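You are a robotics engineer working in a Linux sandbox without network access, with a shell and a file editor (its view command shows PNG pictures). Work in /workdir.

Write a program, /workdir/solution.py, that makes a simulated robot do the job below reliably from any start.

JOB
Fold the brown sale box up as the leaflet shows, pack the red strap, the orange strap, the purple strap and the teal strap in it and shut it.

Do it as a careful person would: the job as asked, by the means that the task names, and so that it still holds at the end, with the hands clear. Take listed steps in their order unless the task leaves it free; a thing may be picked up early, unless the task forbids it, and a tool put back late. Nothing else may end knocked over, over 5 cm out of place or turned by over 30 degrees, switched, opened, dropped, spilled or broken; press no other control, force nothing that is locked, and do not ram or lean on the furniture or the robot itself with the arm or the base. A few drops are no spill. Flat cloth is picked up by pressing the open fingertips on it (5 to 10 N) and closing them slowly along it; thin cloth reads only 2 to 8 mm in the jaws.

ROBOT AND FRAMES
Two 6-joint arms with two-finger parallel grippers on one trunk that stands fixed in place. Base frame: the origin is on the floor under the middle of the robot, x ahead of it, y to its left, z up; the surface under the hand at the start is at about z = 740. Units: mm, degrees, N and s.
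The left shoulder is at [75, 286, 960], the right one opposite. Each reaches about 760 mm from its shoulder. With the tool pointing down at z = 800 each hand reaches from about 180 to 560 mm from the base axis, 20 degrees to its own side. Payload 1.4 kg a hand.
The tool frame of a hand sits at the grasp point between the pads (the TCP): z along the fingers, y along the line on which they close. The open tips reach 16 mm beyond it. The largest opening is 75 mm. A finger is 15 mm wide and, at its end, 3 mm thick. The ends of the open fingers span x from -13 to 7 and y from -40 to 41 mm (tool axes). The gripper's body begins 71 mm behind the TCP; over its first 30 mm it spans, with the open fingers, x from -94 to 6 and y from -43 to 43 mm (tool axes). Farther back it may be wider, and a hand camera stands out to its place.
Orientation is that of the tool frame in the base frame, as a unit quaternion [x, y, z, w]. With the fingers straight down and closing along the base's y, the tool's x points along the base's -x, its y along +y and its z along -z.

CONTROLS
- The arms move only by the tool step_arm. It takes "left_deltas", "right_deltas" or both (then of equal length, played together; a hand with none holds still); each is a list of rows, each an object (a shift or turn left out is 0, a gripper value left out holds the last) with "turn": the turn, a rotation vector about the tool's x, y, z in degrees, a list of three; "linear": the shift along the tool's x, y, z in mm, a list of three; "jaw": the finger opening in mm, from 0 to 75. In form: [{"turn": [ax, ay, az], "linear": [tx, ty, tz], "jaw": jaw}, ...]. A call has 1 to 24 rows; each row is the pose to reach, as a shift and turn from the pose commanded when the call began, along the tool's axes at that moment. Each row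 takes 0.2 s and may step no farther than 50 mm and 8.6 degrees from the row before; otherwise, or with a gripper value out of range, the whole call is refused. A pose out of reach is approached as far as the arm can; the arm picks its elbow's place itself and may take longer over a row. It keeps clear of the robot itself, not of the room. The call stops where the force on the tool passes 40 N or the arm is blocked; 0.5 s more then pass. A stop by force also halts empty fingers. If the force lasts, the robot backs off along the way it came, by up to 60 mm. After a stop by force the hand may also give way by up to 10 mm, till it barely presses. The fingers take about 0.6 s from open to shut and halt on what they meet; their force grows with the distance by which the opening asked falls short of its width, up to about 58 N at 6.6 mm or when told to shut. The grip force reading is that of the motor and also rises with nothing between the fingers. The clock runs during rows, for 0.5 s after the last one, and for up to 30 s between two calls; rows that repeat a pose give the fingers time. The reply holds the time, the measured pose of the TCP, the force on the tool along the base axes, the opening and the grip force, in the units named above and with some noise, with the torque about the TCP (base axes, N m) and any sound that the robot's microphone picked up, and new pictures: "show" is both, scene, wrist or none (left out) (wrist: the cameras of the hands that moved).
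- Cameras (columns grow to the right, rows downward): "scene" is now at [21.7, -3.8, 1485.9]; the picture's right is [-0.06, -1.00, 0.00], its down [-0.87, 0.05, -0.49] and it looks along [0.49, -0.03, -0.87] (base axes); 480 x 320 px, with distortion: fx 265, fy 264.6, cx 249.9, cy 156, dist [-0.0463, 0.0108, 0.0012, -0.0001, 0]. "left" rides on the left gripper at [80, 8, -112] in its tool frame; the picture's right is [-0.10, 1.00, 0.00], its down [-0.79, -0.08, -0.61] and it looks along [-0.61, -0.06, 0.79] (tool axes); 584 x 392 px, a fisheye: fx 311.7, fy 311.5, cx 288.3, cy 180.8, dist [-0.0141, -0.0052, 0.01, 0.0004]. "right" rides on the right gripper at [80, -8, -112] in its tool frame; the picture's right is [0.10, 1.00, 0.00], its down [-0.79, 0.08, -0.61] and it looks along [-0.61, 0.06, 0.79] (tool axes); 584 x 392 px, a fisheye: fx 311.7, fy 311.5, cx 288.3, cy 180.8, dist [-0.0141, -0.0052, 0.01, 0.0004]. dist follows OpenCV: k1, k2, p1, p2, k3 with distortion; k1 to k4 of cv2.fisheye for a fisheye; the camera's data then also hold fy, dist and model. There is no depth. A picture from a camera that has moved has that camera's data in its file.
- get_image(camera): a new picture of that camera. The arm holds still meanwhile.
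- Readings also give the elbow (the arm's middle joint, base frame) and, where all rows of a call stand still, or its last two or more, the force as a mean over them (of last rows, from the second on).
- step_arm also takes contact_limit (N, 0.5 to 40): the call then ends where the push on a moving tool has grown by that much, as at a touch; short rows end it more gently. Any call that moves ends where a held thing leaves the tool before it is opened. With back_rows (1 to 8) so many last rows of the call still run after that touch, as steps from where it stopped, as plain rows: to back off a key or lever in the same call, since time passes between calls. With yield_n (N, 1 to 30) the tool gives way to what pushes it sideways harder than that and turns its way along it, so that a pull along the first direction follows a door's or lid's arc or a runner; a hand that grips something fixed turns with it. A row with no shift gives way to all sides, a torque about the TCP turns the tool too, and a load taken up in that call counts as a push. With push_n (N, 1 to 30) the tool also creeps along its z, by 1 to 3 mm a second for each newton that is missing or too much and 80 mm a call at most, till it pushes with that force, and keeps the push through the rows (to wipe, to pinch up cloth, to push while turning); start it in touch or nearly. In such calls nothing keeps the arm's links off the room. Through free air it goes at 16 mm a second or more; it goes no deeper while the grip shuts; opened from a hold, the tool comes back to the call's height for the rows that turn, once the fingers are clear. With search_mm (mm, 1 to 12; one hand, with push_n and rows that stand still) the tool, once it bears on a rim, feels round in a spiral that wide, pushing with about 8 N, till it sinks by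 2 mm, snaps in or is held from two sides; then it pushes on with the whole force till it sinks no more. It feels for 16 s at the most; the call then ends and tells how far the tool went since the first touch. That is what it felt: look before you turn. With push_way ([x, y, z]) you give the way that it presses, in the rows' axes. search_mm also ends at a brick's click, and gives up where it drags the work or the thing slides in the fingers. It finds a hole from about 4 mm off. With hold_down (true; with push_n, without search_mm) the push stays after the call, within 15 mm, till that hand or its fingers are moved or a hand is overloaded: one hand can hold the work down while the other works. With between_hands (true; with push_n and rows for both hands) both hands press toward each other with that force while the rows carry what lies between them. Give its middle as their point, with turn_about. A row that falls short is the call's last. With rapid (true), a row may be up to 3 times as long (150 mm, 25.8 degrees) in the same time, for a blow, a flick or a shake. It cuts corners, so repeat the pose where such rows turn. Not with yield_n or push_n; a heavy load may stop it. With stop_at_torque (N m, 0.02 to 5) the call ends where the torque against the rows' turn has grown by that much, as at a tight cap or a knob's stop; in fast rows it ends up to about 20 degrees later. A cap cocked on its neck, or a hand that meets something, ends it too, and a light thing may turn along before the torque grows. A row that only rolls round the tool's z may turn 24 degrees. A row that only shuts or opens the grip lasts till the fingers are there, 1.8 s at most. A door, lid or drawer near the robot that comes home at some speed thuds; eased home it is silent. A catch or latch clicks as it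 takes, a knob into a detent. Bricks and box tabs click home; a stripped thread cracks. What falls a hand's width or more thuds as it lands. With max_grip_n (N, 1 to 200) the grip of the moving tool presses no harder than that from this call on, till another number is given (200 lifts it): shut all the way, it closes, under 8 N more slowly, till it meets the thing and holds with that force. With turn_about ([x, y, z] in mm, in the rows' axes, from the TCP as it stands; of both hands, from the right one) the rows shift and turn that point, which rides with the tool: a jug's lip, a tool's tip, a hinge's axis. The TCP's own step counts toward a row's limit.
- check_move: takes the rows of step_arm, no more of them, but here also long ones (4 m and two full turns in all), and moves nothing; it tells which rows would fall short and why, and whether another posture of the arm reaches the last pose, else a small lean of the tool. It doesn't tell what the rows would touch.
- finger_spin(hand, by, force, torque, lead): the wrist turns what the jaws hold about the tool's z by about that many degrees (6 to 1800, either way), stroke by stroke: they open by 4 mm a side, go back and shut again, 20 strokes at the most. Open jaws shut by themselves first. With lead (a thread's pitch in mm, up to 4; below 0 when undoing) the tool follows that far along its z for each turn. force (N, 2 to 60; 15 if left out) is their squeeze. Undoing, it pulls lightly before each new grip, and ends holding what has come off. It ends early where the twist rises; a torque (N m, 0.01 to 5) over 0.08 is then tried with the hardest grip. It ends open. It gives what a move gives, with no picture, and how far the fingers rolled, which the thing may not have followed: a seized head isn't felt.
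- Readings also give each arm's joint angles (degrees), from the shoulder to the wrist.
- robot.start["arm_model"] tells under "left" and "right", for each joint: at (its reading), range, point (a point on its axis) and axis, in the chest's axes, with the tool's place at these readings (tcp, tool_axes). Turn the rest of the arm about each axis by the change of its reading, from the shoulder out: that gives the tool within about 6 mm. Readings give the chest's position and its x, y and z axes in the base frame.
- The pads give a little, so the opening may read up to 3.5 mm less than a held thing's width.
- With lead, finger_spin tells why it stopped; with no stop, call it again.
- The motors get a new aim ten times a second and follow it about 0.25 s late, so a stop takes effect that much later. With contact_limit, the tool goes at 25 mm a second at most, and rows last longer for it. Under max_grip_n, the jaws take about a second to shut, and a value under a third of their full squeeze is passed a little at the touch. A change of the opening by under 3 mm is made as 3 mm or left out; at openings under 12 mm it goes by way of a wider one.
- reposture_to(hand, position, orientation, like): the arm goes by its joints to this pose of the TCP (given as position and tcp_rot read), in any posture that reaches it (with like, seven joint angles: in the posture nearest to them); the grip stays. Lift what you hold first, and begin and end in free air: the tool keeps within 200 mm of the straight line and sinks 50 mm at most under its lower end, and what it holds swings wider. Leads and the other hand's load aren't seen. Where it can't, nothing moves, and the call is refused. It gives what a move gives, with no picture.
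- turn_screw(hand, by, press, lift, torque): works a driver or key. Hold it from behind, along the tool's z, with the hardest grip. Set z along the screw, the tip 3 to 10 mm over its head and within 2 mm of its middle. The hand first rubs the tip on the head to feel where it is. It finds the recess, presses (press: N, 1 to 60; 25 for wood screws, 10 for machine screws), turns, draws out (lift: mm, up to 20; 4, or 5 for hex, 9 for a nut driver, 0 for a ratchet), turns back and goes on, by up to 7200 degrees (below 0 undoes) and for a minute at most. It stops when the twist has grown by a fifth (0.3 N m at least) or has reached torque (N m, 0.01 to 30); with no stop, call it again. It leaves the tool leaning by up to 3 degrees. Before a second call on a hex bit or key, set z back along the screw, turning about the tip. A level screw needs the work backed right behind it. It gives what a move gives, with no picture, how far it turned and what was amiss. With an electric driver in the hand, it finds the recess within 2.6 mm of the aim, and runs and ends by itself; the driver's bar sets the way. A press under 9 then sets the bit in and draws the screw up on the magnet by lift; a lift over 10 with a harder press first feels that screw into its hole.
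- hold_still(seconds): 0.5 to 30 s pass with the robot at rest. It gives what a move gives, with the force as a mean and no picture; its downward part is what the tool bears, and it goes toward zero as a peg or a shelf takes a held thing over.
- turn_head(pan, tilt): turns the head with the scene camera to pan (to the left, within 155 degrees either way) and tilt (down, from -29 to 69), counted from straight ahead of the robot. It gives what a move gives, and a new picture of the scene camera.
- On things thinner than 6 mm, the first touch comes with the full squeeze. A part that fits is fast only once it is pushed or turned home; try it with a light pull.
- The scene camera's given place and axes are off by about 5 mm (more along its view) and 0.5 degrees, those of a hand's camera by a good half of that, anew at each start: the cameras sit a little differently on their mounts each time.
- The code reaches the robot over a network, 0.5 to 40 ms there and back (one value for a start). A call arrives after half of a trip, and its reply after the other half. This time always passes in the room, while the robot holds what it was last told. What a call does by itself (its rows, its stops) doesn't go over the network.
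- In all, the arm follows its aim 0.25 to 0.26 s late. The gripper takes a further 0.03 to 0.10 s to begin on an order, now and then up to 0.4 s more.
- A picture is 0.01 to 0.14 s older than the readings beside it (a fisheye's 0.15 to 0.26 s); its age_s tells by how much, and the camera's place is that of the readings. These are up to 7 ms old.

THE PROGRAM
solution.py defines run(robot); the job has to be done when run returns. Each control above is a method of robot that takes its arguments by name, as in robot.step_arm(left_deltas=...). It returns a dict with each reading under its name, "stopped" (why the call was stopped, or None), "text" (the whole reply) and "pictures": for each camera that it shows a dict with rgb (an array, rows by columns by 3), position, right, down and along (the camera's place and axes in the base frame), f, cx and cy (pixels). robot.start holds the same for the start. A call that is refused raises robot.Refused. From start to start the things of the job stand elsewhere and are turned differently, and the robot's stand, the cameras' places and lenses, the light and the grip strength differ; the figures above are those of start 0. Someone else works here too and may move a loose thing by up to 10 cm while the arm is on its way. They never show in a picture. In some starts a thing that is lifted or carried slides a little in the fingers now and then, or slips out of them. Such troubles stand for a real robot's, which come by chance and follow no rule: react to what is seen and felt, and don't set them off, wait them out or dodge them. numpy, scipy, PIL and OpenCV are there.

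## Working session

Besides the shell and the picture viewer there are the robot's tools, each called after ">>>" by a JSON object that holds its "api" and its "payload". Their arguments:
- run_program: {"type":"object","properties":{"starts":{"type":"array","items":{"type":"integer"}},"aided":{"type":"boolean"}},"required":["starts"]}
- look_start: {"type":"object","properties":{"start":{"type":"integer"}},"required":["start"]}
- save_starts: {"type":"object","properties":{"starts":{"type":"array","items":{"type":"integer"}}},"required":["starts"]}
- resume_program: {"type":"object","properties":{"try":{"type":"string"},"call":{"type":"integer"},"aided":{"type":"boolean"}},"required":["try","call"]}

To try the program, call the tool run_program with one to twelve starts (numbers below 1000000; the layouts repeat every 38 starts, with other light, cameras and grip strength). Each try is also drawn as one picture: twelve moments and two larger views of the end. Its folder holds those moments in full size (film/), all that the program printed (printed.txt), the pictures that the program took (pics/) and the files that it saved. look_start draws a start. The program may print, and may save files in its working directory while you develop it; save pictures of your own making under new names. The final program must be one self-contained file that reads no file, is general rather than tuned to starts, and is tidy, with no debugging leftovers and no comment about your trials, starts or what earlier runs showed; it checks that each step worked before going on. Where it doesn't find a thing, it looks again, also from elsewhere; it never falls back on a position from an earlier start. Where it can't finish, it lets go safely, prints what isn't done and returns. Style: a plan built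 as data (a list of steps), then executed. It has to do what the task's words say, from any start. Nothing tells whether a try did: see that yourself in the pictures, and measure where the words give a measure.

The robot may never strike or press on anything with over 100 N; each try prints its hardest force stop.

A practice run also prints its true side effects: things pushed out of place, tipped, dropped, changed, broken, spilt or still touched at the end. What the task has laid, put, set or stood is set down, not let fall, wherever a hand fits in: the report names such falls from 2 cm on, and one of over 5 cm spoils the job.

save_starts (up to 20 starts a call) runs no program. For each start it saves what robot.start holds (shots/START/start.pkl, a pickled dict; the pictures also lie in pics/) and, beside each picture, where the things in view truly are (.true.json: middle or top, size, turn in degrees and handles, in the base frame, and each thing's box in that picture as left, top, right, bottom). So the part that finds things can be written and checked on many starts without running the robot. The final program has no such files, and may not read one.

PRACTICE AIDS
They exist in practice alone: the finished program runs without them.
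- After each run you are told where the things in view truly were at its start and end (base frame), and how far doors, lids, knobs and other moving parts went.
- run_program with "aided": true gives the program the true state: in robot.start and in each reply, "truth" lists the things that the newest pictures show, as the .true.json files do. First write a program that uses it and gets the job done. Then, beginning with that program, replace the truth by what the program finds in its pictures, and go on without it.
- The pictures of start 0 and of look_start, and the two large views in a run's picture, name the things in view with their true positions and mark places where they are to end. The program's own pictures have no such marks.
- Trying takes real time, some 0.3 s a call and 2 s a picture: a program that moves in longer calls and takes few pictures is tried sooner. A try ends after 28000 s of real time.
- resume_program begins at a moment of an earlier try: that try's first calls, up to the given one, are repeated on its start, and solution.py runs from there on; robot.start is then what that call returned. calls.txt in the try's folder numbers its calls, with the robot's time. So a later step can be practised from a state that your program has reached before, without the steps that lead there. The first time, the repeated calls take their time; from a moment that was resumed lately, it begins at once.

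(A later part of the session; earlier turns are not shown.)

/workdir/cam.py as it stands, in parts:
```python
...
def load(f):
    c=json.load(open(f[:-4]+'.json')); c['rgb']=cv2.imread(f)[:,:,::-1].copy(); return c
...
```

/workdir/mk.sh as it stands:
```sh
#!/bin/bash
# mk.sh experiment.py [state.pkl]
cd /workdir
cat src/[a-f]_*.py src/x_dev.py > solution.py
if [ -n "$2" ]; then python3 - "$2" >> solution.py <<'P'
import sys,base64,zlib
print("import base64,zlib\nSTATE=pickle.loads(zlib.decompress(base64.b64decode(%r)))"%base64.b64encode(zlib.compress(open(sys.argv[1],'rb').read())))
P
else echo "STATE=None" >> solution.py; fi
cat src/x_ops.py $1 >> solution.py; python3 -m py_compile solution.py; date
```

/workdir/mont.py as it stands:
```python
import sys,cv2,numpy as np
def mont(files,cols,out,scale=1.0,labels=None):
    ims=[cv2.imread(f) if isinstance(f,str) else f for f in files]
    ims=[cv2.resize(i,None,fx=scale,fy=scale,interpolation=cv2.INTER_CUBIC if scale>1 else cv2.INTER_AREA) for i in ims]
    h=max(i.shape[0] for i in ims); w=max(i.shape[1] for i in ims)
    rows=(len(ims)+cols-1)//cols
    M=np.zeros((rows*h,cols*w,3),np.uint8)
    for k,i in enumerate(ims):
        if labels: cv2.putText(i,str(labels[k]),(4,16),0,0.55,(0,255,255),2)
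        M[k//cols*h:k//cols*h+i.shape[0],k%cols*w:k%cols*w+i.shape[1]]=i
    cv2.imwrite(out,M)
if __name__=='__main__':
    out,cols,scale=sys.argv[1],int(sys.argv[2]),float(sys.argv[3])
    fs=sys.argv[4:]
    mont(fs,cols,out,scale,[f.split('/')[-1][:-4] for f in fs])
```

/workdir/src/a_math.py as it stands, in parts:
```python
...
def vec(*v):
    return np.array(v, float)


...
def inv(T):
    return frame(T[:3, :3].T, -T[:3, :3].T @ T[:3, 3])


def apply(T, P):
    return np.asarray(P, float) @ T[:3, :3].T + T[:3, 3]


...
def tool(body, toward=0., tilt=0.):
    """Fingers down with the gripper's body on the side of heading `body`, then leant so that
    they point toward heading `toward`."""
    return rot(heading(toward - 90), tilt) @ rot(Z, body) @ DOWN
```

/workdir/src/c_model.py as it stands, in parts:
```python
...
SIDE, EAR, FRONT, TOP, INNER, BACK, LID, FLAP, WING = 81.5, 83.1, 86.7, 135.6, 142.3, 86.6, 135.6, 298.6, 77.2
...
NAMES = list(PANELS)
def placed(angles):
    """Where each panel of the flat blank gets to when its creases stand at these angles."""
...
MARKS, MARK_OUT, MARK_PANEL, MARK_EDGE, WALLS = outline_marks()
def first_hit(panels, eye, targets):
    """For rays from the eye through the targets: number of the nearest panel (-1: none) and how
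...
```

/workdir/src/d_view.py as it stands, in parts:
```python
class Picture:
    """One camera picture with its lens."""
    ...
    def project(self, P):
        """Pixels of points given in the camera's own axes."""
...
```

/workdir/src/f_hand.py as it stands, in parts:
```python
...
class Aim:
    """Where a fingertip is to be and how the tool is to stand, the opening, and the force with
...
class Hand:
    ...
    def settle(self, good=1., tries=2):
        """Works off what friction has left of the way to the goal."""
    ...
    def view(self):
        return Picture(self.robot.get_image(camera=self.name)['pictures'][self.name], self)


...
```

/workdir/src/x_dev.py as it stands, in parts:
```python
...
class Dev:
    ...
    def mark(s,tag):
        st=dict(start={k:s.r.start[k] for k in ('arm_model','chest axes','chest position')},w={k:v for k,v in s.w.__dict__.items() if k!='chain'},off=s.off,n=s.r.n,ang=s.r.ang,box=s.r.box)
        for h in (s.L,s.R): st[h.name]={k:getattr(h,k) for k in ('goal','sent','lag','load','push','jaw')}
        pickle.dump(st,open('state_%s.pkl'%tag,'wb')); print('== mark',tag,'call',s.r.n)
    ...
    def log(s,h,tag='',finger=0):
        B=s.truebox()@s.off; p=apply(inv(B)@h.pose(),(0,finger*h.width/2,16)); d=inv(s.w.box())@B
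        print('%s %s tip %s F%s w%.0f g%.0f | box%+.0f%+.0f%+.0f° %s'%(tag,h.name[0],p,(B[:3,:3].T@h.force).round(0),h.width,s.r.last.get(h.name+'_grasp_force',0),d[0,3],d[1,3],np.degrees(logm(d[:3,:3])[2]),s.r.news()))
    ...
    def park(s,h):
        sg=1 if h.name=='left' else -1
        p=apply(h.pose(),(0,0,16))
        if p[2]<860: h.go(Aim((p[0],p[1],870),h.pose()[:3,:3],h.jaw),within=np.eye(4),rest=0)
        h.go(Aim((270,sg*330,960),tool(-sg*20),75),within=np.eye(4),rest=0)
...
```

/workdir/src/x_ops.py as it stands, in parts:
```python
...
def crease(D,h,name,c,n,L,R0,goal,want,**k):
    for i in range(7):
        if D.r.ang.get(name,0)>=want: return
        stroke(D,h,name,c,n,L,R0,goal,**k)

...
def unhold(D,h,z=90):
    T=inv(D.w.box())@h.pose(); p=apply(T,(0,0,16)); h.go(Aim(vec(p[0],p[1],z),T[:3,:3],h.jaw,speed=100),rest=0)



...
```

>>> {"api": "resume_program", "payload": {"try": "048_start1", "call": 294, "aided": true}}

```text
start 1: the program ran to its end; ended at 596 s after 19 calls; force stops 0; side effects: sale box is still touched; picture: runs/050_start1/film.png
truly, at the start (base frame, mm): brown sale box middle [390.0, -96.0, 741.0], turned 1.0 degrees; red strap middle [642.0, 340.0, 750.0], turned 92.0 degrees; brown sale box inside top [390.0, -94.0, 743.0], turned 1.0 degrees; orange strap middle [520.0, 357.0, 750.0], turned -107.0 degrees; purple strap middle [430.0, -369.0, 750.0], turned 40.0 degrees; teal strap middle [517.0, -411.0, 750.0], turned 61.0 degrees; brown sale box left lid wing middle [289.0, 122.0, 741.0], turned to 0.0 degrees (shut 90.0, open 0.0); brown sale box lid middle [385.0, 121.0, 741.0], turned to 0.0 degrees (shut 90.0, open 0.0); brown sale box left back ear middle [282.0, 12.0,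 741.0], turned to 0.0 degrees (shut 90.0, open 0.0); brown sale box back wall middle [387.0, 15.0, 741.0], turned to -0.0 degrees (shut 90.0, open 0.0); brown sale box left front ear middle [287.0, -211.0, 741.0], turned to -0.0 degrees (shut 90.0, open 0.0); brown sale box front wall middle [393.0, -207.0, 741.0], turned to -0.0 degrees (shut 90.0, open 0.0); brown sale box wall top middle [394.0, -235.0, 741.0], turned to -0.0 degrees (shut 90.0, open 0.0); brown sale box inner wall middle [395.0, -263.0, 741.0], turned to 0.0 degrees (shut 90.0, open 0.0); brown sale box lid flap middle [382.0, 222.0, 741.0], turned to 0.0 degrees (shut 90.0, open 0.0); brown sale box left side middle [284.0, -99.0, 741.0], turned to -0.0 degrees (shut 90.0, open 0.0)
truly, at the end (base frame, mm): brown sale box middle [378.0, -90.0, 741.0], turned 0.0 degrees; red strap middle [642.0, 340.0, 750.0], turned 92.0 degrees; brown sale box inside top [378.0, -88.0, 743.0], turned 0.0 degrees; purple strap middle [430.0, -369.0, 750.0], turned 40.0 degrees; teal strap middle [517.0, -411.0, 750.0], turned 61.0 degrees; brown sale box wall top middle [379.0, -173.0, 792.0], turned to 69.6 degrees (shut 90.0, open 0.0); brown sale box right back ear middle [431.0, -4.0, 766.0], turned to 87.1 degrees (shut 90.0, open 0.0); brown sale box left back ear middle [323.0, -6.0, 766.0], turned to 87.8 degrees (shut 90.0, open 0.0); brown sale box back wall middle [377.0, 22.0, 741.0], turned to 0.0 degrees (shut 90.0, open 0.0); brown sale box right side middle [460.0, -89.0, 766.0], turned to 90.1 degrees (shut 90.0, open 0.0); brown sale box left side middle [297.0, -90.0, 766.0], turned to 89.9 degrees (shut 90.0, open 0.0); brown sale box inner wall middle [379.0, -169.0, 769.0], turned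 to 108.6 degrees (shut 90.0, open 0.0); brown sale box front wall middle [379.0, -176.0, 766.0], turned to 89.8 degrees (shut 90.0, open 0.0); brown sale box right front ear middle [431.0, -173.0, 766.0], turned to 89.6 degrees (shut 90.0, open 0.0); brown sale box left front ear middle [326.0, -173.0, 766.0], turned to 89.6 degrees (shut 90.0, open 0.0); brown sale box lid middle [376.0, 128.0, 741.0], turned to -0.0 degrees (shut 90.0, open 0.0)
truly, parts that move: brown sale box left lid wing turns from 90 (shut) to 0 (open) degrees: 0 at the start, 0 to 0 on the way, 0 at the end; brown sale box lid turns from 90 (shut) to 0 (open) degrees: 0 at the start, 0 to 0 on the way, -0 at the end; brown sale box left back ear turns from 90 (shut) to 0 (open) degrees: 0 at the start, 0 to 87.8 on the way, 87.8 at the end; brown sale box back wall turns from 90 (shut) to 0 (open) degrees: -0 at the start, -0 to -0 on the way, 0 at the end; brown sale box left front ear turns from 90 (shut) to 0 (open) degrees: -0 at the start, -0 to 90.3 on the way, 89.6 at the end; brown sale box front wall turns from 90 (shut) to 0 (open) degrees: -0 at the start, -0 to 90.6 on the way, 89.8 at the end; brown sale box wall top turns from 90 (shut) to 0 (open) degrees: -0 at the start, -0 to 97 on the way, 69.6 at the end; brown sale box inner wall turns from 90 (shut) to 0 (open) degrees: 0 at the start, 0 to 109.1 on the way, 108.6 at the end
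in r tip [   3.9 -184.7    3.7] F[ 4. -6.  0.] w0 g11 | box+0+0+0° BE- 88 FE- 85 T 3 I 14 S- 89 FE+ 82 S+ 89 BE+ 87
arc r tip [ -0.8 -83.2  75.9] F[-0. -2. -2.] w0 g12 | box+0+0+0° FE- 89 F 86 T 10 I 22 S- 87 FE+ 89 S+ 85
top65 20 r tip [ -0.5 -55.1  56.1] F[-3. -3.  3.] w41 g0 | box+0+0+0° FE- 90 F 91 T 54 I 38 FE+ 94
top88 25 r tip [ -0.3 -53.6  38.7] F[-2. -1.  5.] w38 g0 | box+0+0+0° T 84 I 37 S- 89 S+ 89
top90 45 r tip [  1.  -54.7  24.2] F[-3. -0.  4.] w35 g1 | box+0+0+0° F 89 T 97 I 41 S- 90 FE+ 91 S+ 90
top90 62 r tip [  1.1 -65.   16.1] F[0. 1. 4.] w28 g1 | box+0+0+0° I 59 FE+ 90
== mark rolled call 305
pinch8 r tip [  1.1 -66.5  13.3] F[3. 3. 0.] w24 g12 | box+0+0+0° T 96 I 64
pinch14 r tip [  1.1 -66.7  13.3] F[ 2.  3. -1.] w23 g11 | box+0+0+0° 
pinch20 r tip [  1.1 -66.8  13.2] F[ 2.  2. -0.] w22 g17 | box-0-1+0° T 92 I 69
pinch28 r tip [  0.6 -74.6  13.6] F[2. 0. 0.] w13 g21 | box-0-1+0° T 71 I 104
pinch40 r tip [  0.7 -78.9  13.4] F[3. 2. 1.] w9 g31 | box-0-1+0° I 109
open r tip [  0.4 -58.6  12.3] F[-3. -1.  1.] w30 g0 | box-0-1+0° T 70
up r tip [  2.1 -59.2 110.2] F[ 1.  0. -2.] w40 g0 | box-0-1+0° 
== mark front call 313
```

```bash
cd /workdir && cat > e.py <<'E'
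def go(D,L,R):
    h=R
    h.go(Aim((0,-83,70),tool(0),0)); h.settle()
    for f in (0,5,10,15,20,25):
        h.go(Aim((0,-82.5,54),tool(0),0,0,-f*Z,speed=40),rest=3); D.log(h,'press%d'%f)
    h.go(Aim((0,-83,80),tool(0),75)); D.log(h,'up')
    h.go(Aim((0,-83,20),tool(0),30)); 
    for g in (30,45,60):
        h.go(Aim((0,-83.3,12),tool(0),0),rest=5,max_grip_n=g); D.log(h,'pinch%d'%g); print(D.r.last['text'][-200:])
    h.go(Aim((0,-83.3,12),tool(0),30),rest=3); h.go(Aim((0,-83,80),tool(0),75)); D.log(h,'up')
    unhold(D,L); D.park(L)
    h.go(Aim((0,-50,50),tool(-90,-90,0),75)); h.view()
    h.go(Aim((20,-10,60),tool(-90,-90,30),75)); h.view(); D.mark('front')
E
./mk.sh e.py runs/050_start1/state_front.pkl
```

```text
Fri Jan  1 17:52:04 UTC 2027
```

>>> {"api": "resume_program", "payload": {"try": "050_start1", "call": 313, "aided": true}}

```text
start 1: the program ran to its end; ended at 632 s after 22 calls; force stops 0; side effects: sale box inner is still touched; picture: runs/051_start1/film.png
truly, at the start (base frame, mm): brown sale box middle [390.0, -96.0, 741.0], turned 1.0 degrees; red strap middle [642.0, 340.0, 750.0], turned 92.0 degrees; brown sale box inside top [390.0, -94.0, 743.0], turned 1.0 degrees; orange strap middle [520.0, 357.0, 750.0], turned -107.0 degrees; purple strap middle [430.0, -369.0, 750.0], turned 40.0 degrees; teal strap middle [517.0, -411.0, 750.0], turned 61.0 degrees; brown sale box left lid wing middle [289.0, 122.0, 741.0], turned to 0.0 degrees (shut 90.0, open 0.0); brown sale box lid middle [385.0, 121.0, 741.0], turned to 0.0 degrees (shut 90.0, open 0.0); brown sale box left back ear middle [282.0, 12.0, 741.0], turned to 0.0 degrees (shut 90.0, open 0.0); brown sale box back wall middle [387.0, 15.0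, 741.0], turned to -0.0 degrees (shut 90.0, open 0.0); brown sale box left front ear middle [287.0, -211.0, 741.0], turned to -0.0 degrees (shut 90.0, open 0.0); brown sale box front wall middle [393.0, -207.0, 741.0], turned to -0.0 degrees (shut 90.0, open 0.0); brown sale box wall top middle [394.0, -235.0, 741.0], turned to -0.0 degrees (shut 90.0, open 0.0); brown sale box inner wall middle [395.0, -263.0, 741.0], turned to 0.0 degrees (shut 90.0, open 0.0); brown sale box lid flap middle [382.0, 222.0, 741.0], turned to 0.0 degrees (shut 90.0, open 0.0); brown sale box left side middle [284.0, -99.0, 741.0], turned to -0.0 degrees (shut 90.0, open 0.0)
truly, at the end (base frame, mm): brown sale box middle [414.0, -14.0, 742.0], turned -18.0 degrees; red strap middle [642.0, 340.0, 750.0], turned 92.0 degrees; brown sale box inside top [414.0, -12.0, 743.0], turned -18.0 degrees; orange strap middle [520.0, 357.0, 750.0], turned -107.0 degrees; purple strap middle [430.0, -369.0, 750.0], turned 40.0 degrees; teal strap middle [517.0, -411.0, 750.0], turned 61.0 degrees; brown sale box inner wall middle [371.0, -144.0, 774.0], turned to 42.9 degrees (shut 90.0, open 0.0); brown sale box wall top middle [371.0, -144.0, 747.0], turned to 49.9 degrees (shut 90.0, open 0.0); brown sale box front wall middle [379.0, -119.0, 743.0], turned to 3.3 degrees (shut 90.0, open 0.0); brown sale box right front ear middle [438.0, -121.0, 768.0], turned to 67.7 degrees (shut 90.0, open 0.0); brown sale box left front ear middle [337.0, -79.0, 767.0], turned to 84.3 degrees (shut 90.0, open 0.0); brown sale box right side middle [493.0, -40.0, 766.0], turned to 86.1 degrees (shut 90.0, open 0.0); brown sale box left side middle [336.0, 12.0, 766.0], turned to 89.0 degrees (shut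 90.0, open 0.0); brown sale box right back ear middle [493.0, 49.0, 768.0], turned to 86.6 degrees (shut 90.0, open 0.0); brown sale box left back ear middle [388.0, 84.0, 767.0], turned to 87.3 degrees (shut 90.0, open 0.0); brown sale box left lid wing middle [392.0, 226.0, 742.0], turned to 0.1 degrees (shut 90.0, open 0.0)
truly, parts that move: brown sale box left lid wing turns from 90 (shut) to 0 (open) degrees: 0 at the start, 0 to 0.1 on the way, 0.1 at the end; brown sale box lid turns from 90 (shut) to 0 (open) degrees: 0 at the start, 0 to 0.2 on the way, 0.2 at the end; brown sale box left back ear turns from 90 (shut) to 0 (open) degrees: 0 at the start, 0 to 87.8 on the way, 87.3 at the end; brown sale box back wall turns from 90 (shut) to 0 (open) degrees: -0 at the start, -0.3 to -0 on the way, -0.2 at the end; brown sale box left front ear turns from 90 (shut) to 0 (open) degrees: -0 at the start, -0 to 90.3 on the way, 84.3 at the end; brown sale box front wall turns from 90 (shut) to 0 (open) degrees: -0 at the start, -0 to 90.6 on the way, 3.3 at the end; brown sale box wall top turns from 90 (shut) to 0 (open) degrees: -0 at the start, -0 to 97 on the way, 49.9 at the end; brown sale box inner wall turns from 90 (shut) to 0 (open) degrees: 0 at the start, 0 to 109.1 on the way, 42.9 at the end
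press0 r tip [  0.5 -80.8  56. ] F[-1. -1.  4.] w0 g43 | box-0-1+0° BE- 88 FE- 90 F 90 T 70 I 108 S- 90 FE+ 90 S+ 90 BE+ 87
press5 r tip [  0.9 -81.7  55.7] F[-2. -1.  8.] w0 g43 | box-0-1+0° 
press10 r tip [  0.9 -81.9  55.3] F[-2. -1. 15.] w0 g43 | box-0-1+0° 
press15 r tip [  0.9 -82.1  55. ] F[-1.  0. 20.] w0 g44 | box-0-1+0° 
press20 r tip [  0.9 -82.3  54.7] F[-2. -1. 24.] w0 g44 | box-0-1+0° 
press25 r tip [  0.3 -82.1  54.4] F[-0. -0. 29.] w0 g44 | box-0-1+0° 
up r tip [  3.3 -84.2  79.6] F[ 0. -0. -2.] w75 g0 | box-0-1+0° FE- 87 F 52 T 53 I 64 FE+ 86 S+ 89
   !! stop stopped in row 5 (right hand): the held thing left the tool; the commanded pose is now the measured one
   !! stop stopped in row 1 (right hand): the held thing left the tool; the commanded pose is now the measured one
pinch30 r tip [  -1.  -136.4    9.2] F[ 2. -0.  2.] w3 g30 | box-4+50+1° FE- 84 F 3 T 67 I 24 S- 89 FE+ 65
t the tool's z of: [100.0, -140.0]
chest position: [-0.0, -0.1, 960.2]
chest axes: [[1.0, 0.0, 0.0], [0.0, 1.0, 0.0], [0.0, 0.0, 1.0]]
head pan, tilt: [-5.5, 60.6]
stops so far: 1, the hardest at 40 N
pinch45 r tip [  -1.2 -136.1    9.2] F[-1.  0.  2.] w3 g60 | box-4+50+1° T 69 I 21
t the tool's z of: [100.0, -140.0]
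chest position: [-0.0, -0.1, 960.2]
chest axes: [[1.0, 0.0, 0.0], [0.0, 1.0, 0.0], [0.0, 0.0, 1.0]]
head pan, tilt: [-5.5, 60.6]
stops so far: 1, the hardest at 40 N
pinch60 r tip [  -1.2 -136.     9.2] F[-0. -0.  2.] w3 g60 | box-4+50+1° 
t the tool's z of: [100.0, -140.0]
chest position: [-0.0, -0.1, 960.2]
chest axes: [[1.0, 0.0, 0.0], [0.0, 1.0, 0.0], [0.0, 0.0, 1.0]]
head pan, tilt: [-5.5, 60.6]
stops so far: 1, the hardest at 40 N
up r tip [   6.  -148.1   78.5] F[-0. -1. -1.] w75 g0 | box-5+64+1° F 15 T 54 I 40 FE+ 68 S+ 86
TROUBLE the right hand does not reach that far
```

```bash
cd /workdir && cat src/[a-f]_*.py > lib.py && cat > rect.py <<'E'
from lib import *
import pickle,sys,glob
def rectify(v,x0,x1,y0,y1,s=6,z=2.8):
    data,hand,cam,box,ang=v; P=Picture(data)
    xs,ys=np.meshgrid(np.arange(x0,x1,1/s),np.arange(y1,y0,-1/s))
    uv=P.project(apply(inv(cam)@box,np.stack([xs,ys,xs*0+z],-1))).astype(np.float32)
    return cv2.remap(np.asarray(data['rgb'])[...,::-1],uv[...,0],uv[...,1],cv2.INTER_CUBIC)
if __name__=='__main__':
    out=[]
    for f in sorted(glob.glob('runs/*/views.pkl')):
        for i,v in enumerate(pickle.load(open(f,'rb'))):
            c=apply(inv(v[3]),v[2][:3,3]); d=np.linalg.norm(c-(-40,-90,0))
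            if v[1] and abs(v[4]['front'])<2 and d<200: out.append((round(d),f,i,c.round()))
    for o in sorted(out,key=lambda o:o[0])[:12]: print(o)
E
python3 rect.py
```

```text
(139, 'runs/028_start13/views.pkl', 6, array([ -79., -129.,  128.]))
(148, 'runs/045_start1/views.pkl', 3, array([ -75., -147.,  132.]))
(173, 'runs/028_start13/views.pkl', 3, array([ -84., -127.,  164.]))
(175, 'runs/028_start13/views.pkl', 4, array([ -97., -121.,  162.]))
(181, 'runs/030_start1/views.pkl', 14, array([-94., -99., 173.]))
(182, 'runs/028_start13/views.pkl', 5, array([ -89., -120.,  172.]))
(182, 'runs/030_start1/views.pkl', 13, array([-100., -105.,  171.]))
(182, 'runs/030_start1/views.pkl', 15, array([ -96., -100.,  173.]))
(187, 'runs/045_start1/views.pkl', 4, array([ -7.,  51., 119.]))
(189, 'runs/030_start1/views.pkl', 16, array([-90., -98., 182.]))
(194, 'runs/033_start1/views.pkl', 4, array([ -80., -170.,  171.]))
(195, 'runs/033_start1/views.pkl', 3, array([ -79., -172.,  172.]))
```

```bash
cd /workdir && python3 - <<'E'
from rect import *
from mont import mont
ims=[]
for f,i in (('runs/028_start13/views.pkl',6),('runs/045_start1/views.pkl',3)):
    v=pickle.load(open(f,'rb'))[i]
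    im=rectify(v,-90,10,-200,-65,6); im=np.clip((im.astype(float)-30)*2.2,0,255).astype(np.uint8)
    for y in (-80,-86.7,-135.6,-142.3,-188.5,-192.1): cv2.line(im,(570,int((-65-y)*6)),(600,int((-65-y)*6)),(0,255,0),1)
    ims.append(im)
mont(ims,2,'v/a.png')
E
```

```text
(no output)
```

View /workdir/v/a.png

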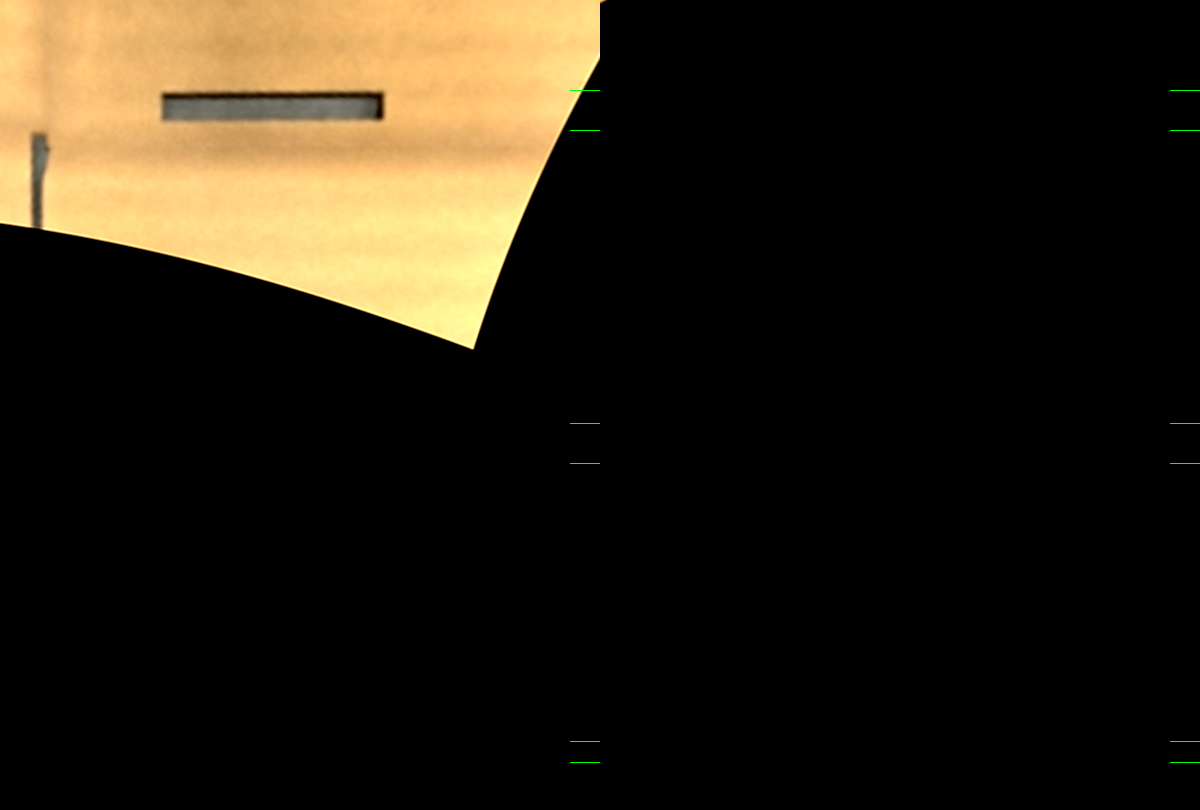

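```bash
cd /workdir && python3 - <<'E'
from rect import *
from mont import mont
out=[]
for f in sorted(glob.glob('runs/0[2-4]*/views.pkl')):
    for i,v in enumerate(pickle.load(open(f,'rb'))):
        if not v[1] or abs(v[4]['front'])>2 or abs(v[4]['inner'])>2: continue
        P=apply(inv(v[2])@v[3],[(-45,-80,2.8),(-45,-190,2.8)]); uv=Picture(v[0]).project(P)
        if (uv[:,0]>60).all() and (uv[:,0]<520).all() and (uv[:,1]>20).all() and (uv[:,1]<230).all(): out.append((np.linalg.norm(P,axis=1).max(),f,i))
out.sort(); print(out[:6]); ims=[]
for _,f,i in out[:2]:
    v=pickle.load(open(f,'rb'))[i]
    im=rectify(v,-90,10,-200,-65,6); im=np.clip((im.astype(float)-30)*2,0,255).astype(np.uint8)
    for y in (-80,-86.7,-135.6,-142.3,-188.5,-192.1): cv2.line(im,(400,int((-65-y)*6)),(440,int((-65-y)*6)),(0,255,0),1)
    ims.append(im)
mont(ims,2,'v/a.png')
E
```

```text
[(np.float64(194.54188355026028), 'runs/033_start1/views.pkl', 4), (np.float64(195.6954072819935), 'runs/033_start1/views.pkl', 3), (np.float64(196.07496670242026), 'runs/034_start1/views.pkl', 7), (np.float64(197.12615713318635), 'runs/040_start1/views.pkl', 8), (np.float64(197.20941276315838), 'runs/042_start1/views.pkl', 0), (np.float64(197.4686892531781), 'runs/044_start1/views.pkl', 0)]
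```

View /workdir/v/a.png

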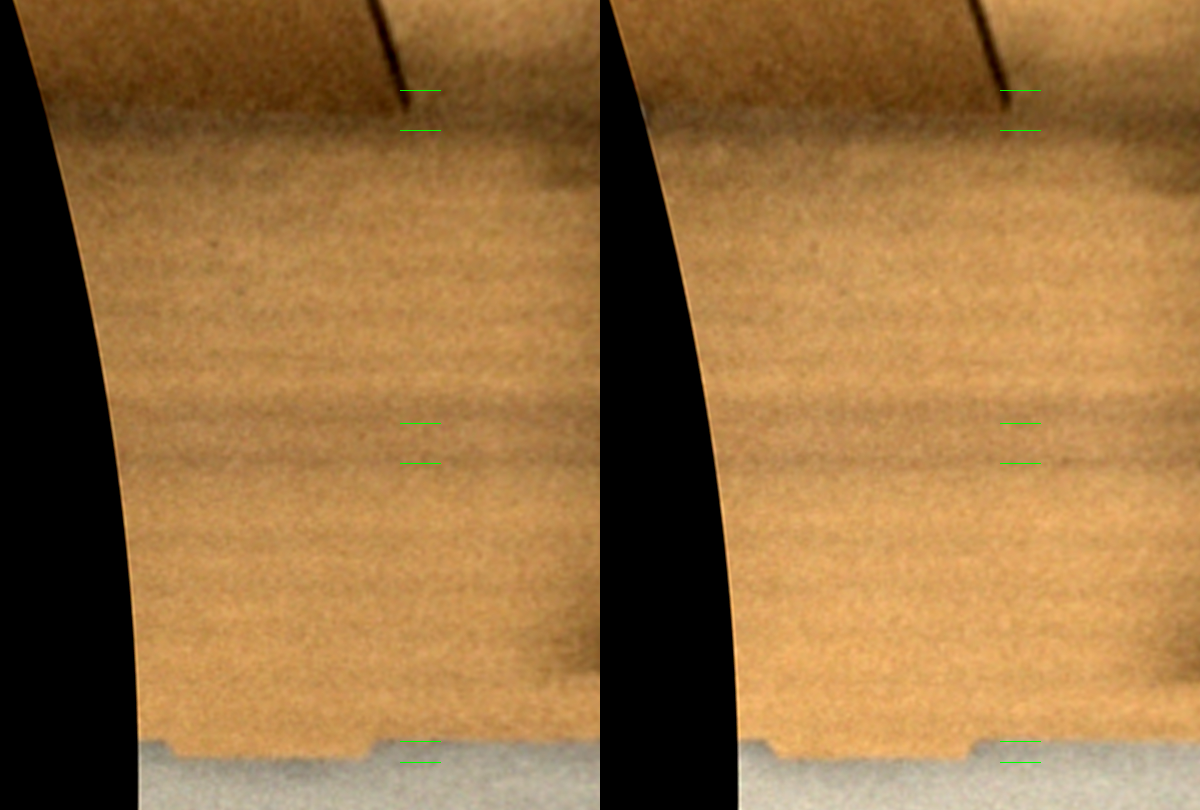

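```bash
cd /workdir && python3 - <<'E'
from rect import *
from mont import mont
out=[]
for f in sorted(glob.glob('runs/0[2-4]*/views.pkl')):
    for i,v in enumerate(pickle.load(open(f,'rb'))):
        if not v[1] or abs(v[4]['front'])>2 or abs(v[4]['side-'])>12: continue
        P=apply(inv(v[2])@v[3],[(-45,-80,2.8),(-85,-90,2.8)]); uv=Picture(v[0]).project(P)
        if (uv[:,0]>60).all() and (uv[:,0]<520).all() and (uv[:,1]>20).all() and (uv[:,1]<330).all(): out.append((round(np.linalg.norm(P,axis=1).max()),f,i))
out.sort(); print(out[:8]); ims=[]
for _,f,i in out[:6]:
    v=pickle.load(open(f,'rb'))[i]
    im=rectify(v,-95,-20,-100,-65,8); im=np.clip((im.astype(float)-20)*1.7,0,255).astype(np.uint8)
    for y in (-80,-83.1,-86.7): cv2.line(im,(570,int((-65-y)*8)),(600,int((-65-y)*8)),(0,255,0),1); cv2.line(im,(0,int((-65-y)*8)),(30,int((-65-y)*8)),(0,255,0),1)
    ims.append(im)
mont(ims,2,'v/a.png')
E
```

```text
[(139, 'runs/028_start13/views.pkl', 6), (210, 'runs/028_start13/views.pkl', 9), (215, 'runs/023_start13/views.pkl', 6), (215, 'runs/030_start1/views.pkl', 5), (253, 'runs/030_start1/views.pkl', 12), (309, 'runs/045_start1/views.pkl', 0), (331, 'runs/030_start1/views.pkl', 2), (336, 'runs/030_start1/views.pkl', 1)]
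```

View /workdir/v/a.png

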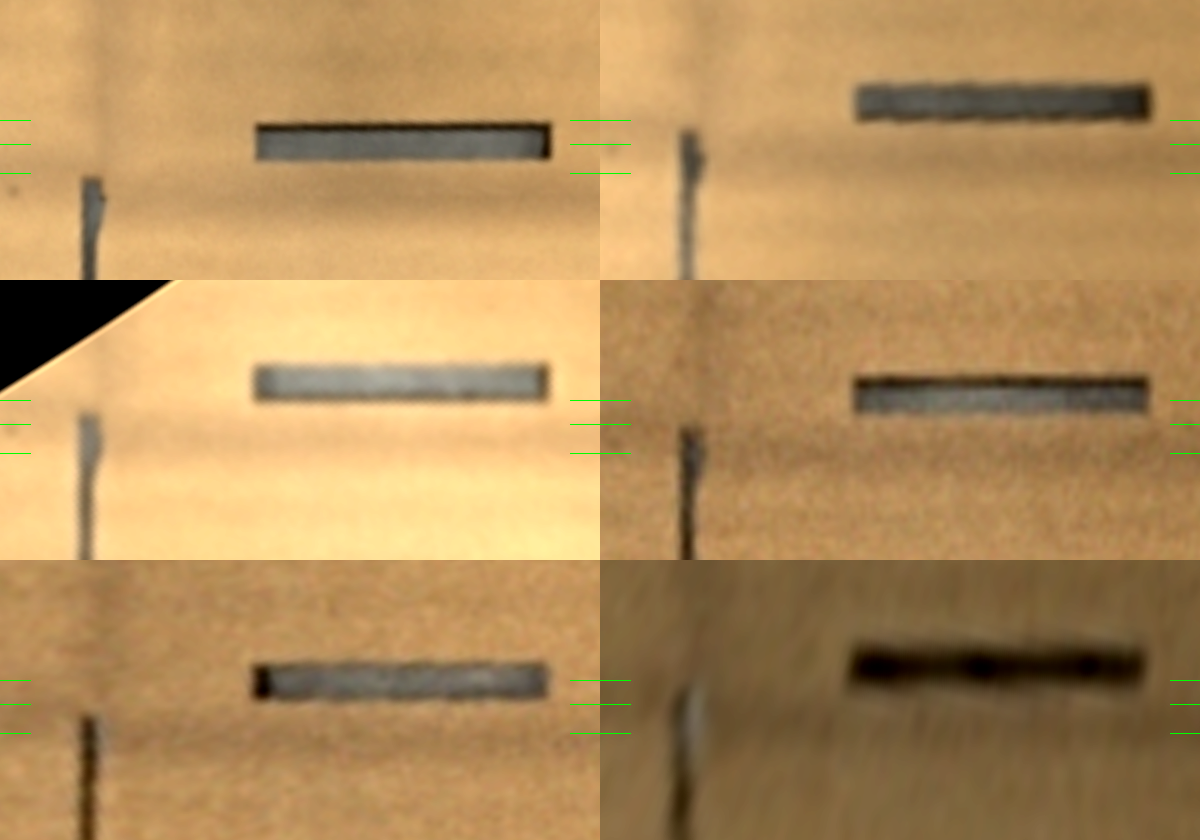

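```bash
cd /workdir && cat > e.py <<'E'
def go(D,L,R):
    h=R
    def rep(t): a=D.r.ang; D.log(h,'%s F%.1f T%.1f I%.1f'%(t,a['front'],a['top'],a['inner']),1)
    for g in (32,45):
        h.go(Aim((0,-88.1,16),tool(0),0,-1,span=0),rest=10,max_grip_n=g); rep('pinch%d'%g)
        h.go(Aim((0,-83,16),tool(0),0),rest=5,max_grip_n=15); rep('ease15')
        h.go(Aim((0,-83,16),tool(0),0),rest=5,max_grip_n=7); rep('ease7')
        h.go(Aim((0,-83,9),tool(0),0,0,-10*Z,speed=15),rest=3); rep('down')
        if D.r.ang['top']>85: break
    h.go(Aim((0,-83,10),tool(0),30),rest=3); rep('open')
    h.go(Aim((0,-83.3,110),tool(0),40,0)); rep('up'); D.mark('front')
E
./mk.sh e.py runs/050_start1/state_rolled.pkl
```

```text
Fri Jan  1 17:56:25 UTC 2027
```

>>> {"api": "resume_program", "payload": {"try": "050_start1", "call": 305, "aided": true}}

```text
start 1: the program ran to its end; ended at 604 s after 10 calls; force stops 0; side effects: sale box is still touched; picture: runs/052_start1/film.png
truly, at the start (base frame, mm): brown sale box middle [390.0, -96.0, 741.0], turned 1.0 degrees; red strap middle [642.0, 340.0, 750.0], turned 92.0 degrees; brown sale box inside top [390.0, -94.0, 743.0], turned 1.0 degrees; orange strap middle [520.0, 357.0, 750.0], turned -107.0 degrees; purple strap middle [430.0, -369.0, 750.0], turned 40.0 degrees; teal strap middle [517.0, -411.0, 750.0], turned 61.0 degrees; brown sale box left lid wing middle [289.0, 122.0, 741.0], turned to 0.0 degrees (shut 90.0, open 0.0); brown sale box lid middle [385.0, 121.0, 741.0], turned to 0.0 degrees (shut 90.0, open 0.0); brown sale box left back ear middle [282.0, 12.0, 741.0], turned to 0.0 degrees (shut 90.0, open 0.0); brown sale box back wall middle [387.0, 15.0, 741.0], turned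 to -0.0 degrees (shut 90.0, open 0.0); brown sale box left front ear middle [287.0, -211.0, 741.0], turned to -0.0 degrees (shut 90.0, open 0.0); brown sale box front wall middle [393.0, -207.0, 741.0], turned to -0.0 degrees (shut 90.0, open 0.0); brown sale box wall top middle [394.0, -235.0, 741.0], turned to -0.0 degrees (shut 90.0, open 0.0); brown sale box inner wall middle [395.0, -263.0, 741.0], turned to 0.0 degrees (shut 90.0, open 0.0); brown sale box lid flap middle [382.0, 222.0, 741.0], turned to 0.0 degrees (shut 90.0, open 0.0); brown sale box left side middle [284.0, -99.0, 741.0], turned to -0.0 degrees (shut 90.0, open 0.0)
truly, at the end (base frame, mm): brown sale box middle [378.0, -90.0, 741.0], turned 0.0 degrees; red strap middle [642.0, 340.0, 750.0], turned 92.0 degrees; brown sale box inside top [378.0, -88.0, 743.0], turned 0.0 degrees; purple strap middle [430.0, -369.0, 750.0], turned 40.0 degrees; teal strap middle [517.0, -411.0, 750.0], turned 61.0 degrees; brown sale box wall top middle [379.0, -173.0, 791.0], turned to 79.6 degrees (shut 90.0, open 0.0); brown sale box right back ear middle [431.0, -5.0, 766.0], turned to 87.1 degrees (shut 90.0, open 0.0); brown sale box left back ear middle [323.0, -6.0, 766.0], turned to 87.8 degrees (shut 90.0, open 0.0); brown sale box back wall middle [377.0, 22.0, 741.0], turned to 0.0 degrees (shut 90.0, open 0.0); brown sale box right side middle [460.0, -89.0, 766.0], turned to 90.1 degrees (shut 90.0, open 0.0); brown sale box left side middle [297.0, -90.0, 766.0], turned to 89.9 degrees (shut 90.0, open 0.0); brown sale box inner wall middle [379.0, -169.0, 768.0], turned to 99.4 degrees (shut 90.0, open 0.0); brown sale box front wall middle [379.0, -176.0, 766.0], turned to 89.5 degrees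 (shut 90.0, open 0.0); brown sale box right front ear middle [431.0, -173.0, 766.0], turned to 89.6 degrees (shut 90.0, open 0.0); brown sale box left front ear middle [327.0, -174.0, 766.0], turned to 89.6 degrees (shut 90.0, open 0.0); brown sale box lid middle [376.0, 128.0, 741.0], turned to -0.0 degrees (shut 90.0, open 0.0)
truly, parts that move: brown sale box left lid wing turns from 90 (shut) to 0 (open) degrees: 0 at the start, 0 to 0 on the way, 0 at the end; brown sale box lid turns from 90 (shut) to 0 (open) degrees: 0 at the start, 0 to 0 on the way, -0 at the end; brown sale box left back ear turns from 90 (shut) to 0 (open) degrees: 0 at the start, 0 to 87.8 on the way, 87.8 at the end; brown sale box back wall turns from 90 (shut) to 0 (open) degrees: -0 at the start, -0 to -0 on the way, 0 at the end; brown sale box left front ear turns from 90 (shut) to 0 (open) degrees: -0 at the start, -0 to 90.3 on the way, 89.6 at the end; brown sale box front wall turns from 90 (shut) to 0 (open) degrees: -0 at the start, -0 to 90.6 on the way, 89.5 at the end; brown sale box wall top turns from 90 (shut) to 0 (open) degrees: -0 at the start, -0 to 97 on the way, 79.6 at the end; brown sale box inner wall turns from 90 (shut) to 0 (open) degrees: 0 at the start, 0 to 109.9 on the way, 99.4 at the end
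pinch32 F89.2 T72.1 I100.5 r tip [  1.  -74.7  15.9] F[ 4.  1. -0.] w14 g21 | box+0+0+0° BE- 88 FE- 90 F 89 T 72 I 100 S- 90 FE+ 90 S+ 90 BE+ 87
ease15 F89.8 T69.5 I108.9 r tip [  0.2 -77.3  15.8] F[-4. -2.  0.] w10 g14 | box+0+0+0° T 70 I 109
ease7 F89.9 T69.5 I109.0 r tip [  0.1 -77.2  15.8] F[-5. -3. -1.] w10 g8 | box+0+0+0° 
down F89.9 T69.4 I109.2 r tip [  0.4 -77.8   9.7] F[ 0. -1. 12.] w10 g8 | box+0+0+0° 
pinch45 F90.0 T70.3 I109.9 r tip [ -0.8 -79.9  10.9] F[ 2.  2. -6.] w8 g45 | box+0-1+1° I 110
ease15 F90.0 T70.3 I109.8 r tip [ -1.6 -77.7  11. ] F[-1. -1. -0.] w9 g19 | box+0-1+1° 
ease7 F90.0 T70.4 I109.7 r tip [ -0.2 -77.3  11. ] F[-0. -1.  0.] w9 g8 | box-0-1+0° T 70
   !! heard: click, click
down F89.8 T80.0 I100.4 r tip [  0.7 -78.    8.3] F[-1. -1. 11.] w9 g8 | box-0-1+0° T 80 I 100
open F89.5 T79.6 I99.4 r tip [ -0.9 -64.9   8.6] F[-1.  0. -2.] w30 g0 | box-0-1+0° I 99
up F89.5 T79.6 I99.4 r tip [  1.8 -59.6 106.8] F[-0. -1. -0.] w40 g0 | box-0-1+0° 
== mark front call 315
```

```bash
cd /workdir && cat > e.py <<'E'
def go(D,L,R):
    h=R
    h.go(Aim((0,-83,70),tool(0),0)); h.settle()
    for f in (0,12,22):
        h.go(Aim((0,-82.5,53),tool(0),0,0,-f*Z,speed=40),rest=3); D.log(h,'press%d'%f)
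    h.go(Aim((0,-83,90),tool(0),0)); D.log(h,'up'); D.park(R); unhold(D,L); D.mark('seated')
    crease(D,L,'flap',vec(0,FLAP,0),Y,40.4,tool(0),176,94,flat=15,dwell=5); D.mark('flap')
    for s,m in ((1,'+'),(-1,'-')): crease(D,L,'wing'+m,vec(s*WING,225,0),s*X,40.8,tool(-90),172,88,flat=15,dwell=5)
    D.mark('wings')
E
./mk.sh e.py runs/052_start1/state_front.pkl
```

```text
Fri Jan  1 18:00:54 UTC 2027
```

>>> {"api": "resume_program", "payload": {"try": "052_start1", "call": 315, "aided": true}}

```text
start 1: the program ran to its end; ended at 847 s after 147 calls; force stops 0; side effects: none; picture: runs/053_start1/film.png
truly, at the start (base frame, mm): brown sale box middle [390.0, -96.0, 741.0], turned 1.0 degrees; red strap middle [642.0, 340.0, 750.0], turned 92.0 degrees; brown sale box inside top [390.0, -94.0, 743.0], turned 1.0 degrees; orange strap middle [520.0, 357.0, 750.0], turned -107.0 degrees; purple strap middle [430.0, -369.0, 750.0], turned 40.0 degrees; teal strap middle [517.0, -411.0, 750.0], turned 61.0 degrees; brown sale box left lid wing middle [289.0, 122.0, 741.0], turned to 0.0 degrees (shut 90.0, open 0.0); brown sale box lid middle [385.0, 121.0, 741.0], turned to 0.0 degrees (shut 90.0, open 0.0); brown sale box left back ear middle [282.0, 12.0, 741.0], turned to 0.0 degrees (shut 90.0, open 0.0); brown sale box back wall middle [387.0, 15.0, 741.0], turned to -0.0 degrees (shut 90.0, open 0.0); brown sale box left front ear middle [287.0, -211.0, 741.0], turned to -0.0 degrees (shut 90.0, open 0.0); brown sale box front wall middle [393.0, -207.0, 741.0], turned to -0.0 degrees (shut 90.0, open 0.0); brown sale box wall top middle [394.0, -235.0, 741.0], turned to -0.0 degrees (shut 90.0, open 0.0); brown sale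 box inner wall middle [395.0, -263.0, 741.0], turned to 0.0 degrees (shut 90.0, open 0.0); brown sale box lid flap middle [382.0, 222.0, 741.0], turned to 0.0 degrees (shut 90.0, open 0.0); brown sale box left side middle [284.0, -99.0, 741.0], turned to -0.0 degrees (shut 90.0, open 0.0)
truly, at the end (base frame, mm): brown sale box middle [332.0, -105.0, 742.0], turned 21.0 degrees; red strap middle [642.0, 340.0, 750.0], turned 92.0 degrees; brown sale box inside top [332.0, -104.0, 743.0], turned 21.0 degrees; orange strap middle [520.0, 357.0, 750.0], turned -107.0 degrees; purple strap middle [430.0, -369.0, 750.0], turned 40.0 degrees; teal strap middle [517.0, -411.0, 750.0], turned 61.0 degrees; brown sale box lid middle [256.0, 98.0, 741.0], turned to 0.0 degrees (shut 90.0, open 0.0); brown sale box lid flap middle [227.0, 173.0, 762.0], turned to 94.2 degrees (shut 90.0, open 0.0); brown sale box left lid wing middle [165.0, 67.0, 742.0], turned to 0.1 degrees (shut 90.0, open 0.0); brown sale box right lid wing middle [334.0, 131.0, 759.0], turned to 65.3 degrees (shut 90.0, open 0.0); brown sale box back wall middle [293.0, -1.0, 742.0], turned to -0.0 degrees (shut 90.0, open 0.0); brown sale box left back ear middle [252.0, -45.0, 766.0], turned to 87.2 degrees (shut 90.0, open 0.0); brown sale box right back ear middle [353.0, -7.0, 766.0], turned to 86.6 degrees (shut 90.0, open 0.0); brown sale box left side middle [256.0, -134.0, 766.0], turned to 89.9 degrees (shut 90.0, open 0.0); brown sale box right side middle [409.0, -77.0, 766.0], turned to 90.0 degrees (shut 90.0, open 0.0); brown sale box wall top middle [362.0, -183.0, 791.0], turned to 87.8 degrees (shut 90.0, open 0.0)
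truly, parts that move: brown sale box left lid wing turns from 90 (shut) to 0 (open) degrees: 0 at the start, 0 to 0.1 on the way, 0.1 at the end; brown sale box lid turns from 90 (shut) to 0 (open) degrees: 0 at the start, 0 to 0.1 on the way, 0 at the end; brown sale box left back ear turns from 90 (shut) to 0 (open) degrees: 0 at the start, 0 to 87.8 on the way, 87.2 at the end; brown sale box back wall turns from 90 (shut) to 0 (open) degrees: -0 at the start, -0.1 to -0 on the way, -0 at the end; brown sale box left front ear turns from 90 (shut) to 0 (open) degrees: -0 at the start, -0 to 89.6 on the way, 89.6 at the end; brown sale box front wall turns from 90 (shut) to 0 (open) degrees: -0 at the start, -0 to 90 on the way, 89.4 at the end; brown sale box wall top turns from 90 (shut) to 0 (open) degrees: -0 at the start, -0 to 97 on the way, 87.8 at the end; brown sale box inner wall turns from 90 (shut) to 0 (open) degrees: 0 at the start, 0 to 109.9 on the way, 91.3 at the end
press0 r tip [  0.4 -81.2  54.8] F[ 1. -0.  4.] w1 g0 | box-0-1+0° BE- 88 FE- 90 F 90 T 80 I 99 S- 90 FE+ 90 S+ 90 BE+ 87
press12 r tip [  0.5 -81.6  53.9] F[ 2.  1. 16.] w1 g1 | box-0-1+0° 
press22 r tip [  0.6 -81.8  52.5] F[-1. -1. 26.] w1 g0 | box-0-1+0° T 88 I 91
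up r tip [  2.8 -80.6  90.4] F[-0.  1. -2.] w1 g0 | box-0-1+0° 
== mark seated call 325
flap d29 |-6 w62 x22  |18 w58 x26 FL 34 | rest FL 11
flap d29 |-2 w68 x30  |30 w51 x24 FL 65 | rest FL 31
flap d32 |0 w68 x32 FL 32 |30 w21 x31 FL 137 | rest FL 70
flap d53 |27 w40 x54 FL 132 |5 w37 x55 FL 161 F19 | rest FL 88
flap d56 |26 w39 x56 FL 137 |5 w39 x57 FL 161 F19 | rest FL 93
flap d56 |26 w41 x57 FL 132 |5 w41 x58 FL 157 F18 | rest FL 93
flap d56 |26 w41 x59 FL 135 |5 w41 x60 FL 160 F19 | rest FL 94
== mark flap call 392
  look left 0.58 box [379.1 -92. ] 0.1 err [-6.1 -2. ] 0.9 
wing+ d28 |-6 w52 x12  |18 w31 x7 W+ 4 | rest 
  look left 0.53 box [380.2 -91.4] -0.3 err [-6.1 -3.6] 1.3 
wing+ d28 |-6 w47 x10  |18 w28 x5 W+ 10 | rest 
  look left 0.53 box [381.1 -94.5] -0.7 err [-6.1 -0.6] 0.7 
wing+ d29 |-2 w68 x29  |30 w47 x12 W+ 46 | rest W+ 25
wing+ d30 |-2 w68 x32  |30 w42 x33 W+ 94 | rest W+ 47
  look left 0.61 box [380.1 -98.1] 1.3 err [-8.2 -0.8] 0.7 
wing+ d39 |18 w57 x33 W+ 68 |38 w27 x29 W+ 118 |5 w27 x29 W+ 96 F15 | rest W+ 63
wing+ d49 |31 w35 x40 W+ 118 |5 w33 x34 W+ 99 F14 | rest W+ 64
wing+ d49 |30 w36 x44 W+ 117 |5 w35 x38 W+ 99 F16 | rest W+ 65
   !! left hand OOR: row 4 (row 4: the arm would meet the robot's body; short by 25.0 mm and 0.0 degrees)
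   !! left hand OOR: row 1 (row 1: the arm would meet the robot's body; short by 17.0 mm and 2.0 degrees)
TROUBLE blocked
```

```bash
cd /workdir && cat > ov.py <<'E'
from lib import *
import pickle,sys
from mont import mont
def overlay(v,gain=1.3):
    data,hand,cam,box,ang=v; P=Picture(data); im=np.clip(np.asarray(data['rgb'])[...,::-1]*gain,0,255).astype(np.uint8).copy()
    panels=placed(ang); T=np.array([panels[n] for n in NAMES])[MARK_PANEL]
    Q=np.einsum('nij,nj->ni',T[:,:3,:3],MARKS)+T[:,:3,3]; eye=apply(inv(box),cam[:3,3])
    w,d=first_hit(panels,eye,Q); ok=(w<0)|(d>.97); C=apply(inv(cam)@box,Q); ok&=C[:,2]>10
    for u,v_ in P.project(C[ok]): cv2.circle(im,(int(round(u)),int(round(v_))),0,(0,255,0),-1)
    return im
if __name__=='__main__':
    ims=[]
    for a in sys.argv[1:]:
        r,i=a.split(':'); import glob
        ims.append(overlay(pickle.load(open(glob.glob('runs/%s*/views.pkl'%r)[0],'rb'))[int(i)]))
    mont(ims,2,'v/a.png',1.15,sys.argv[1:])
E
python3 ov.py 053:7 053:8 053:2 046:0
```

```text
(no output)
```

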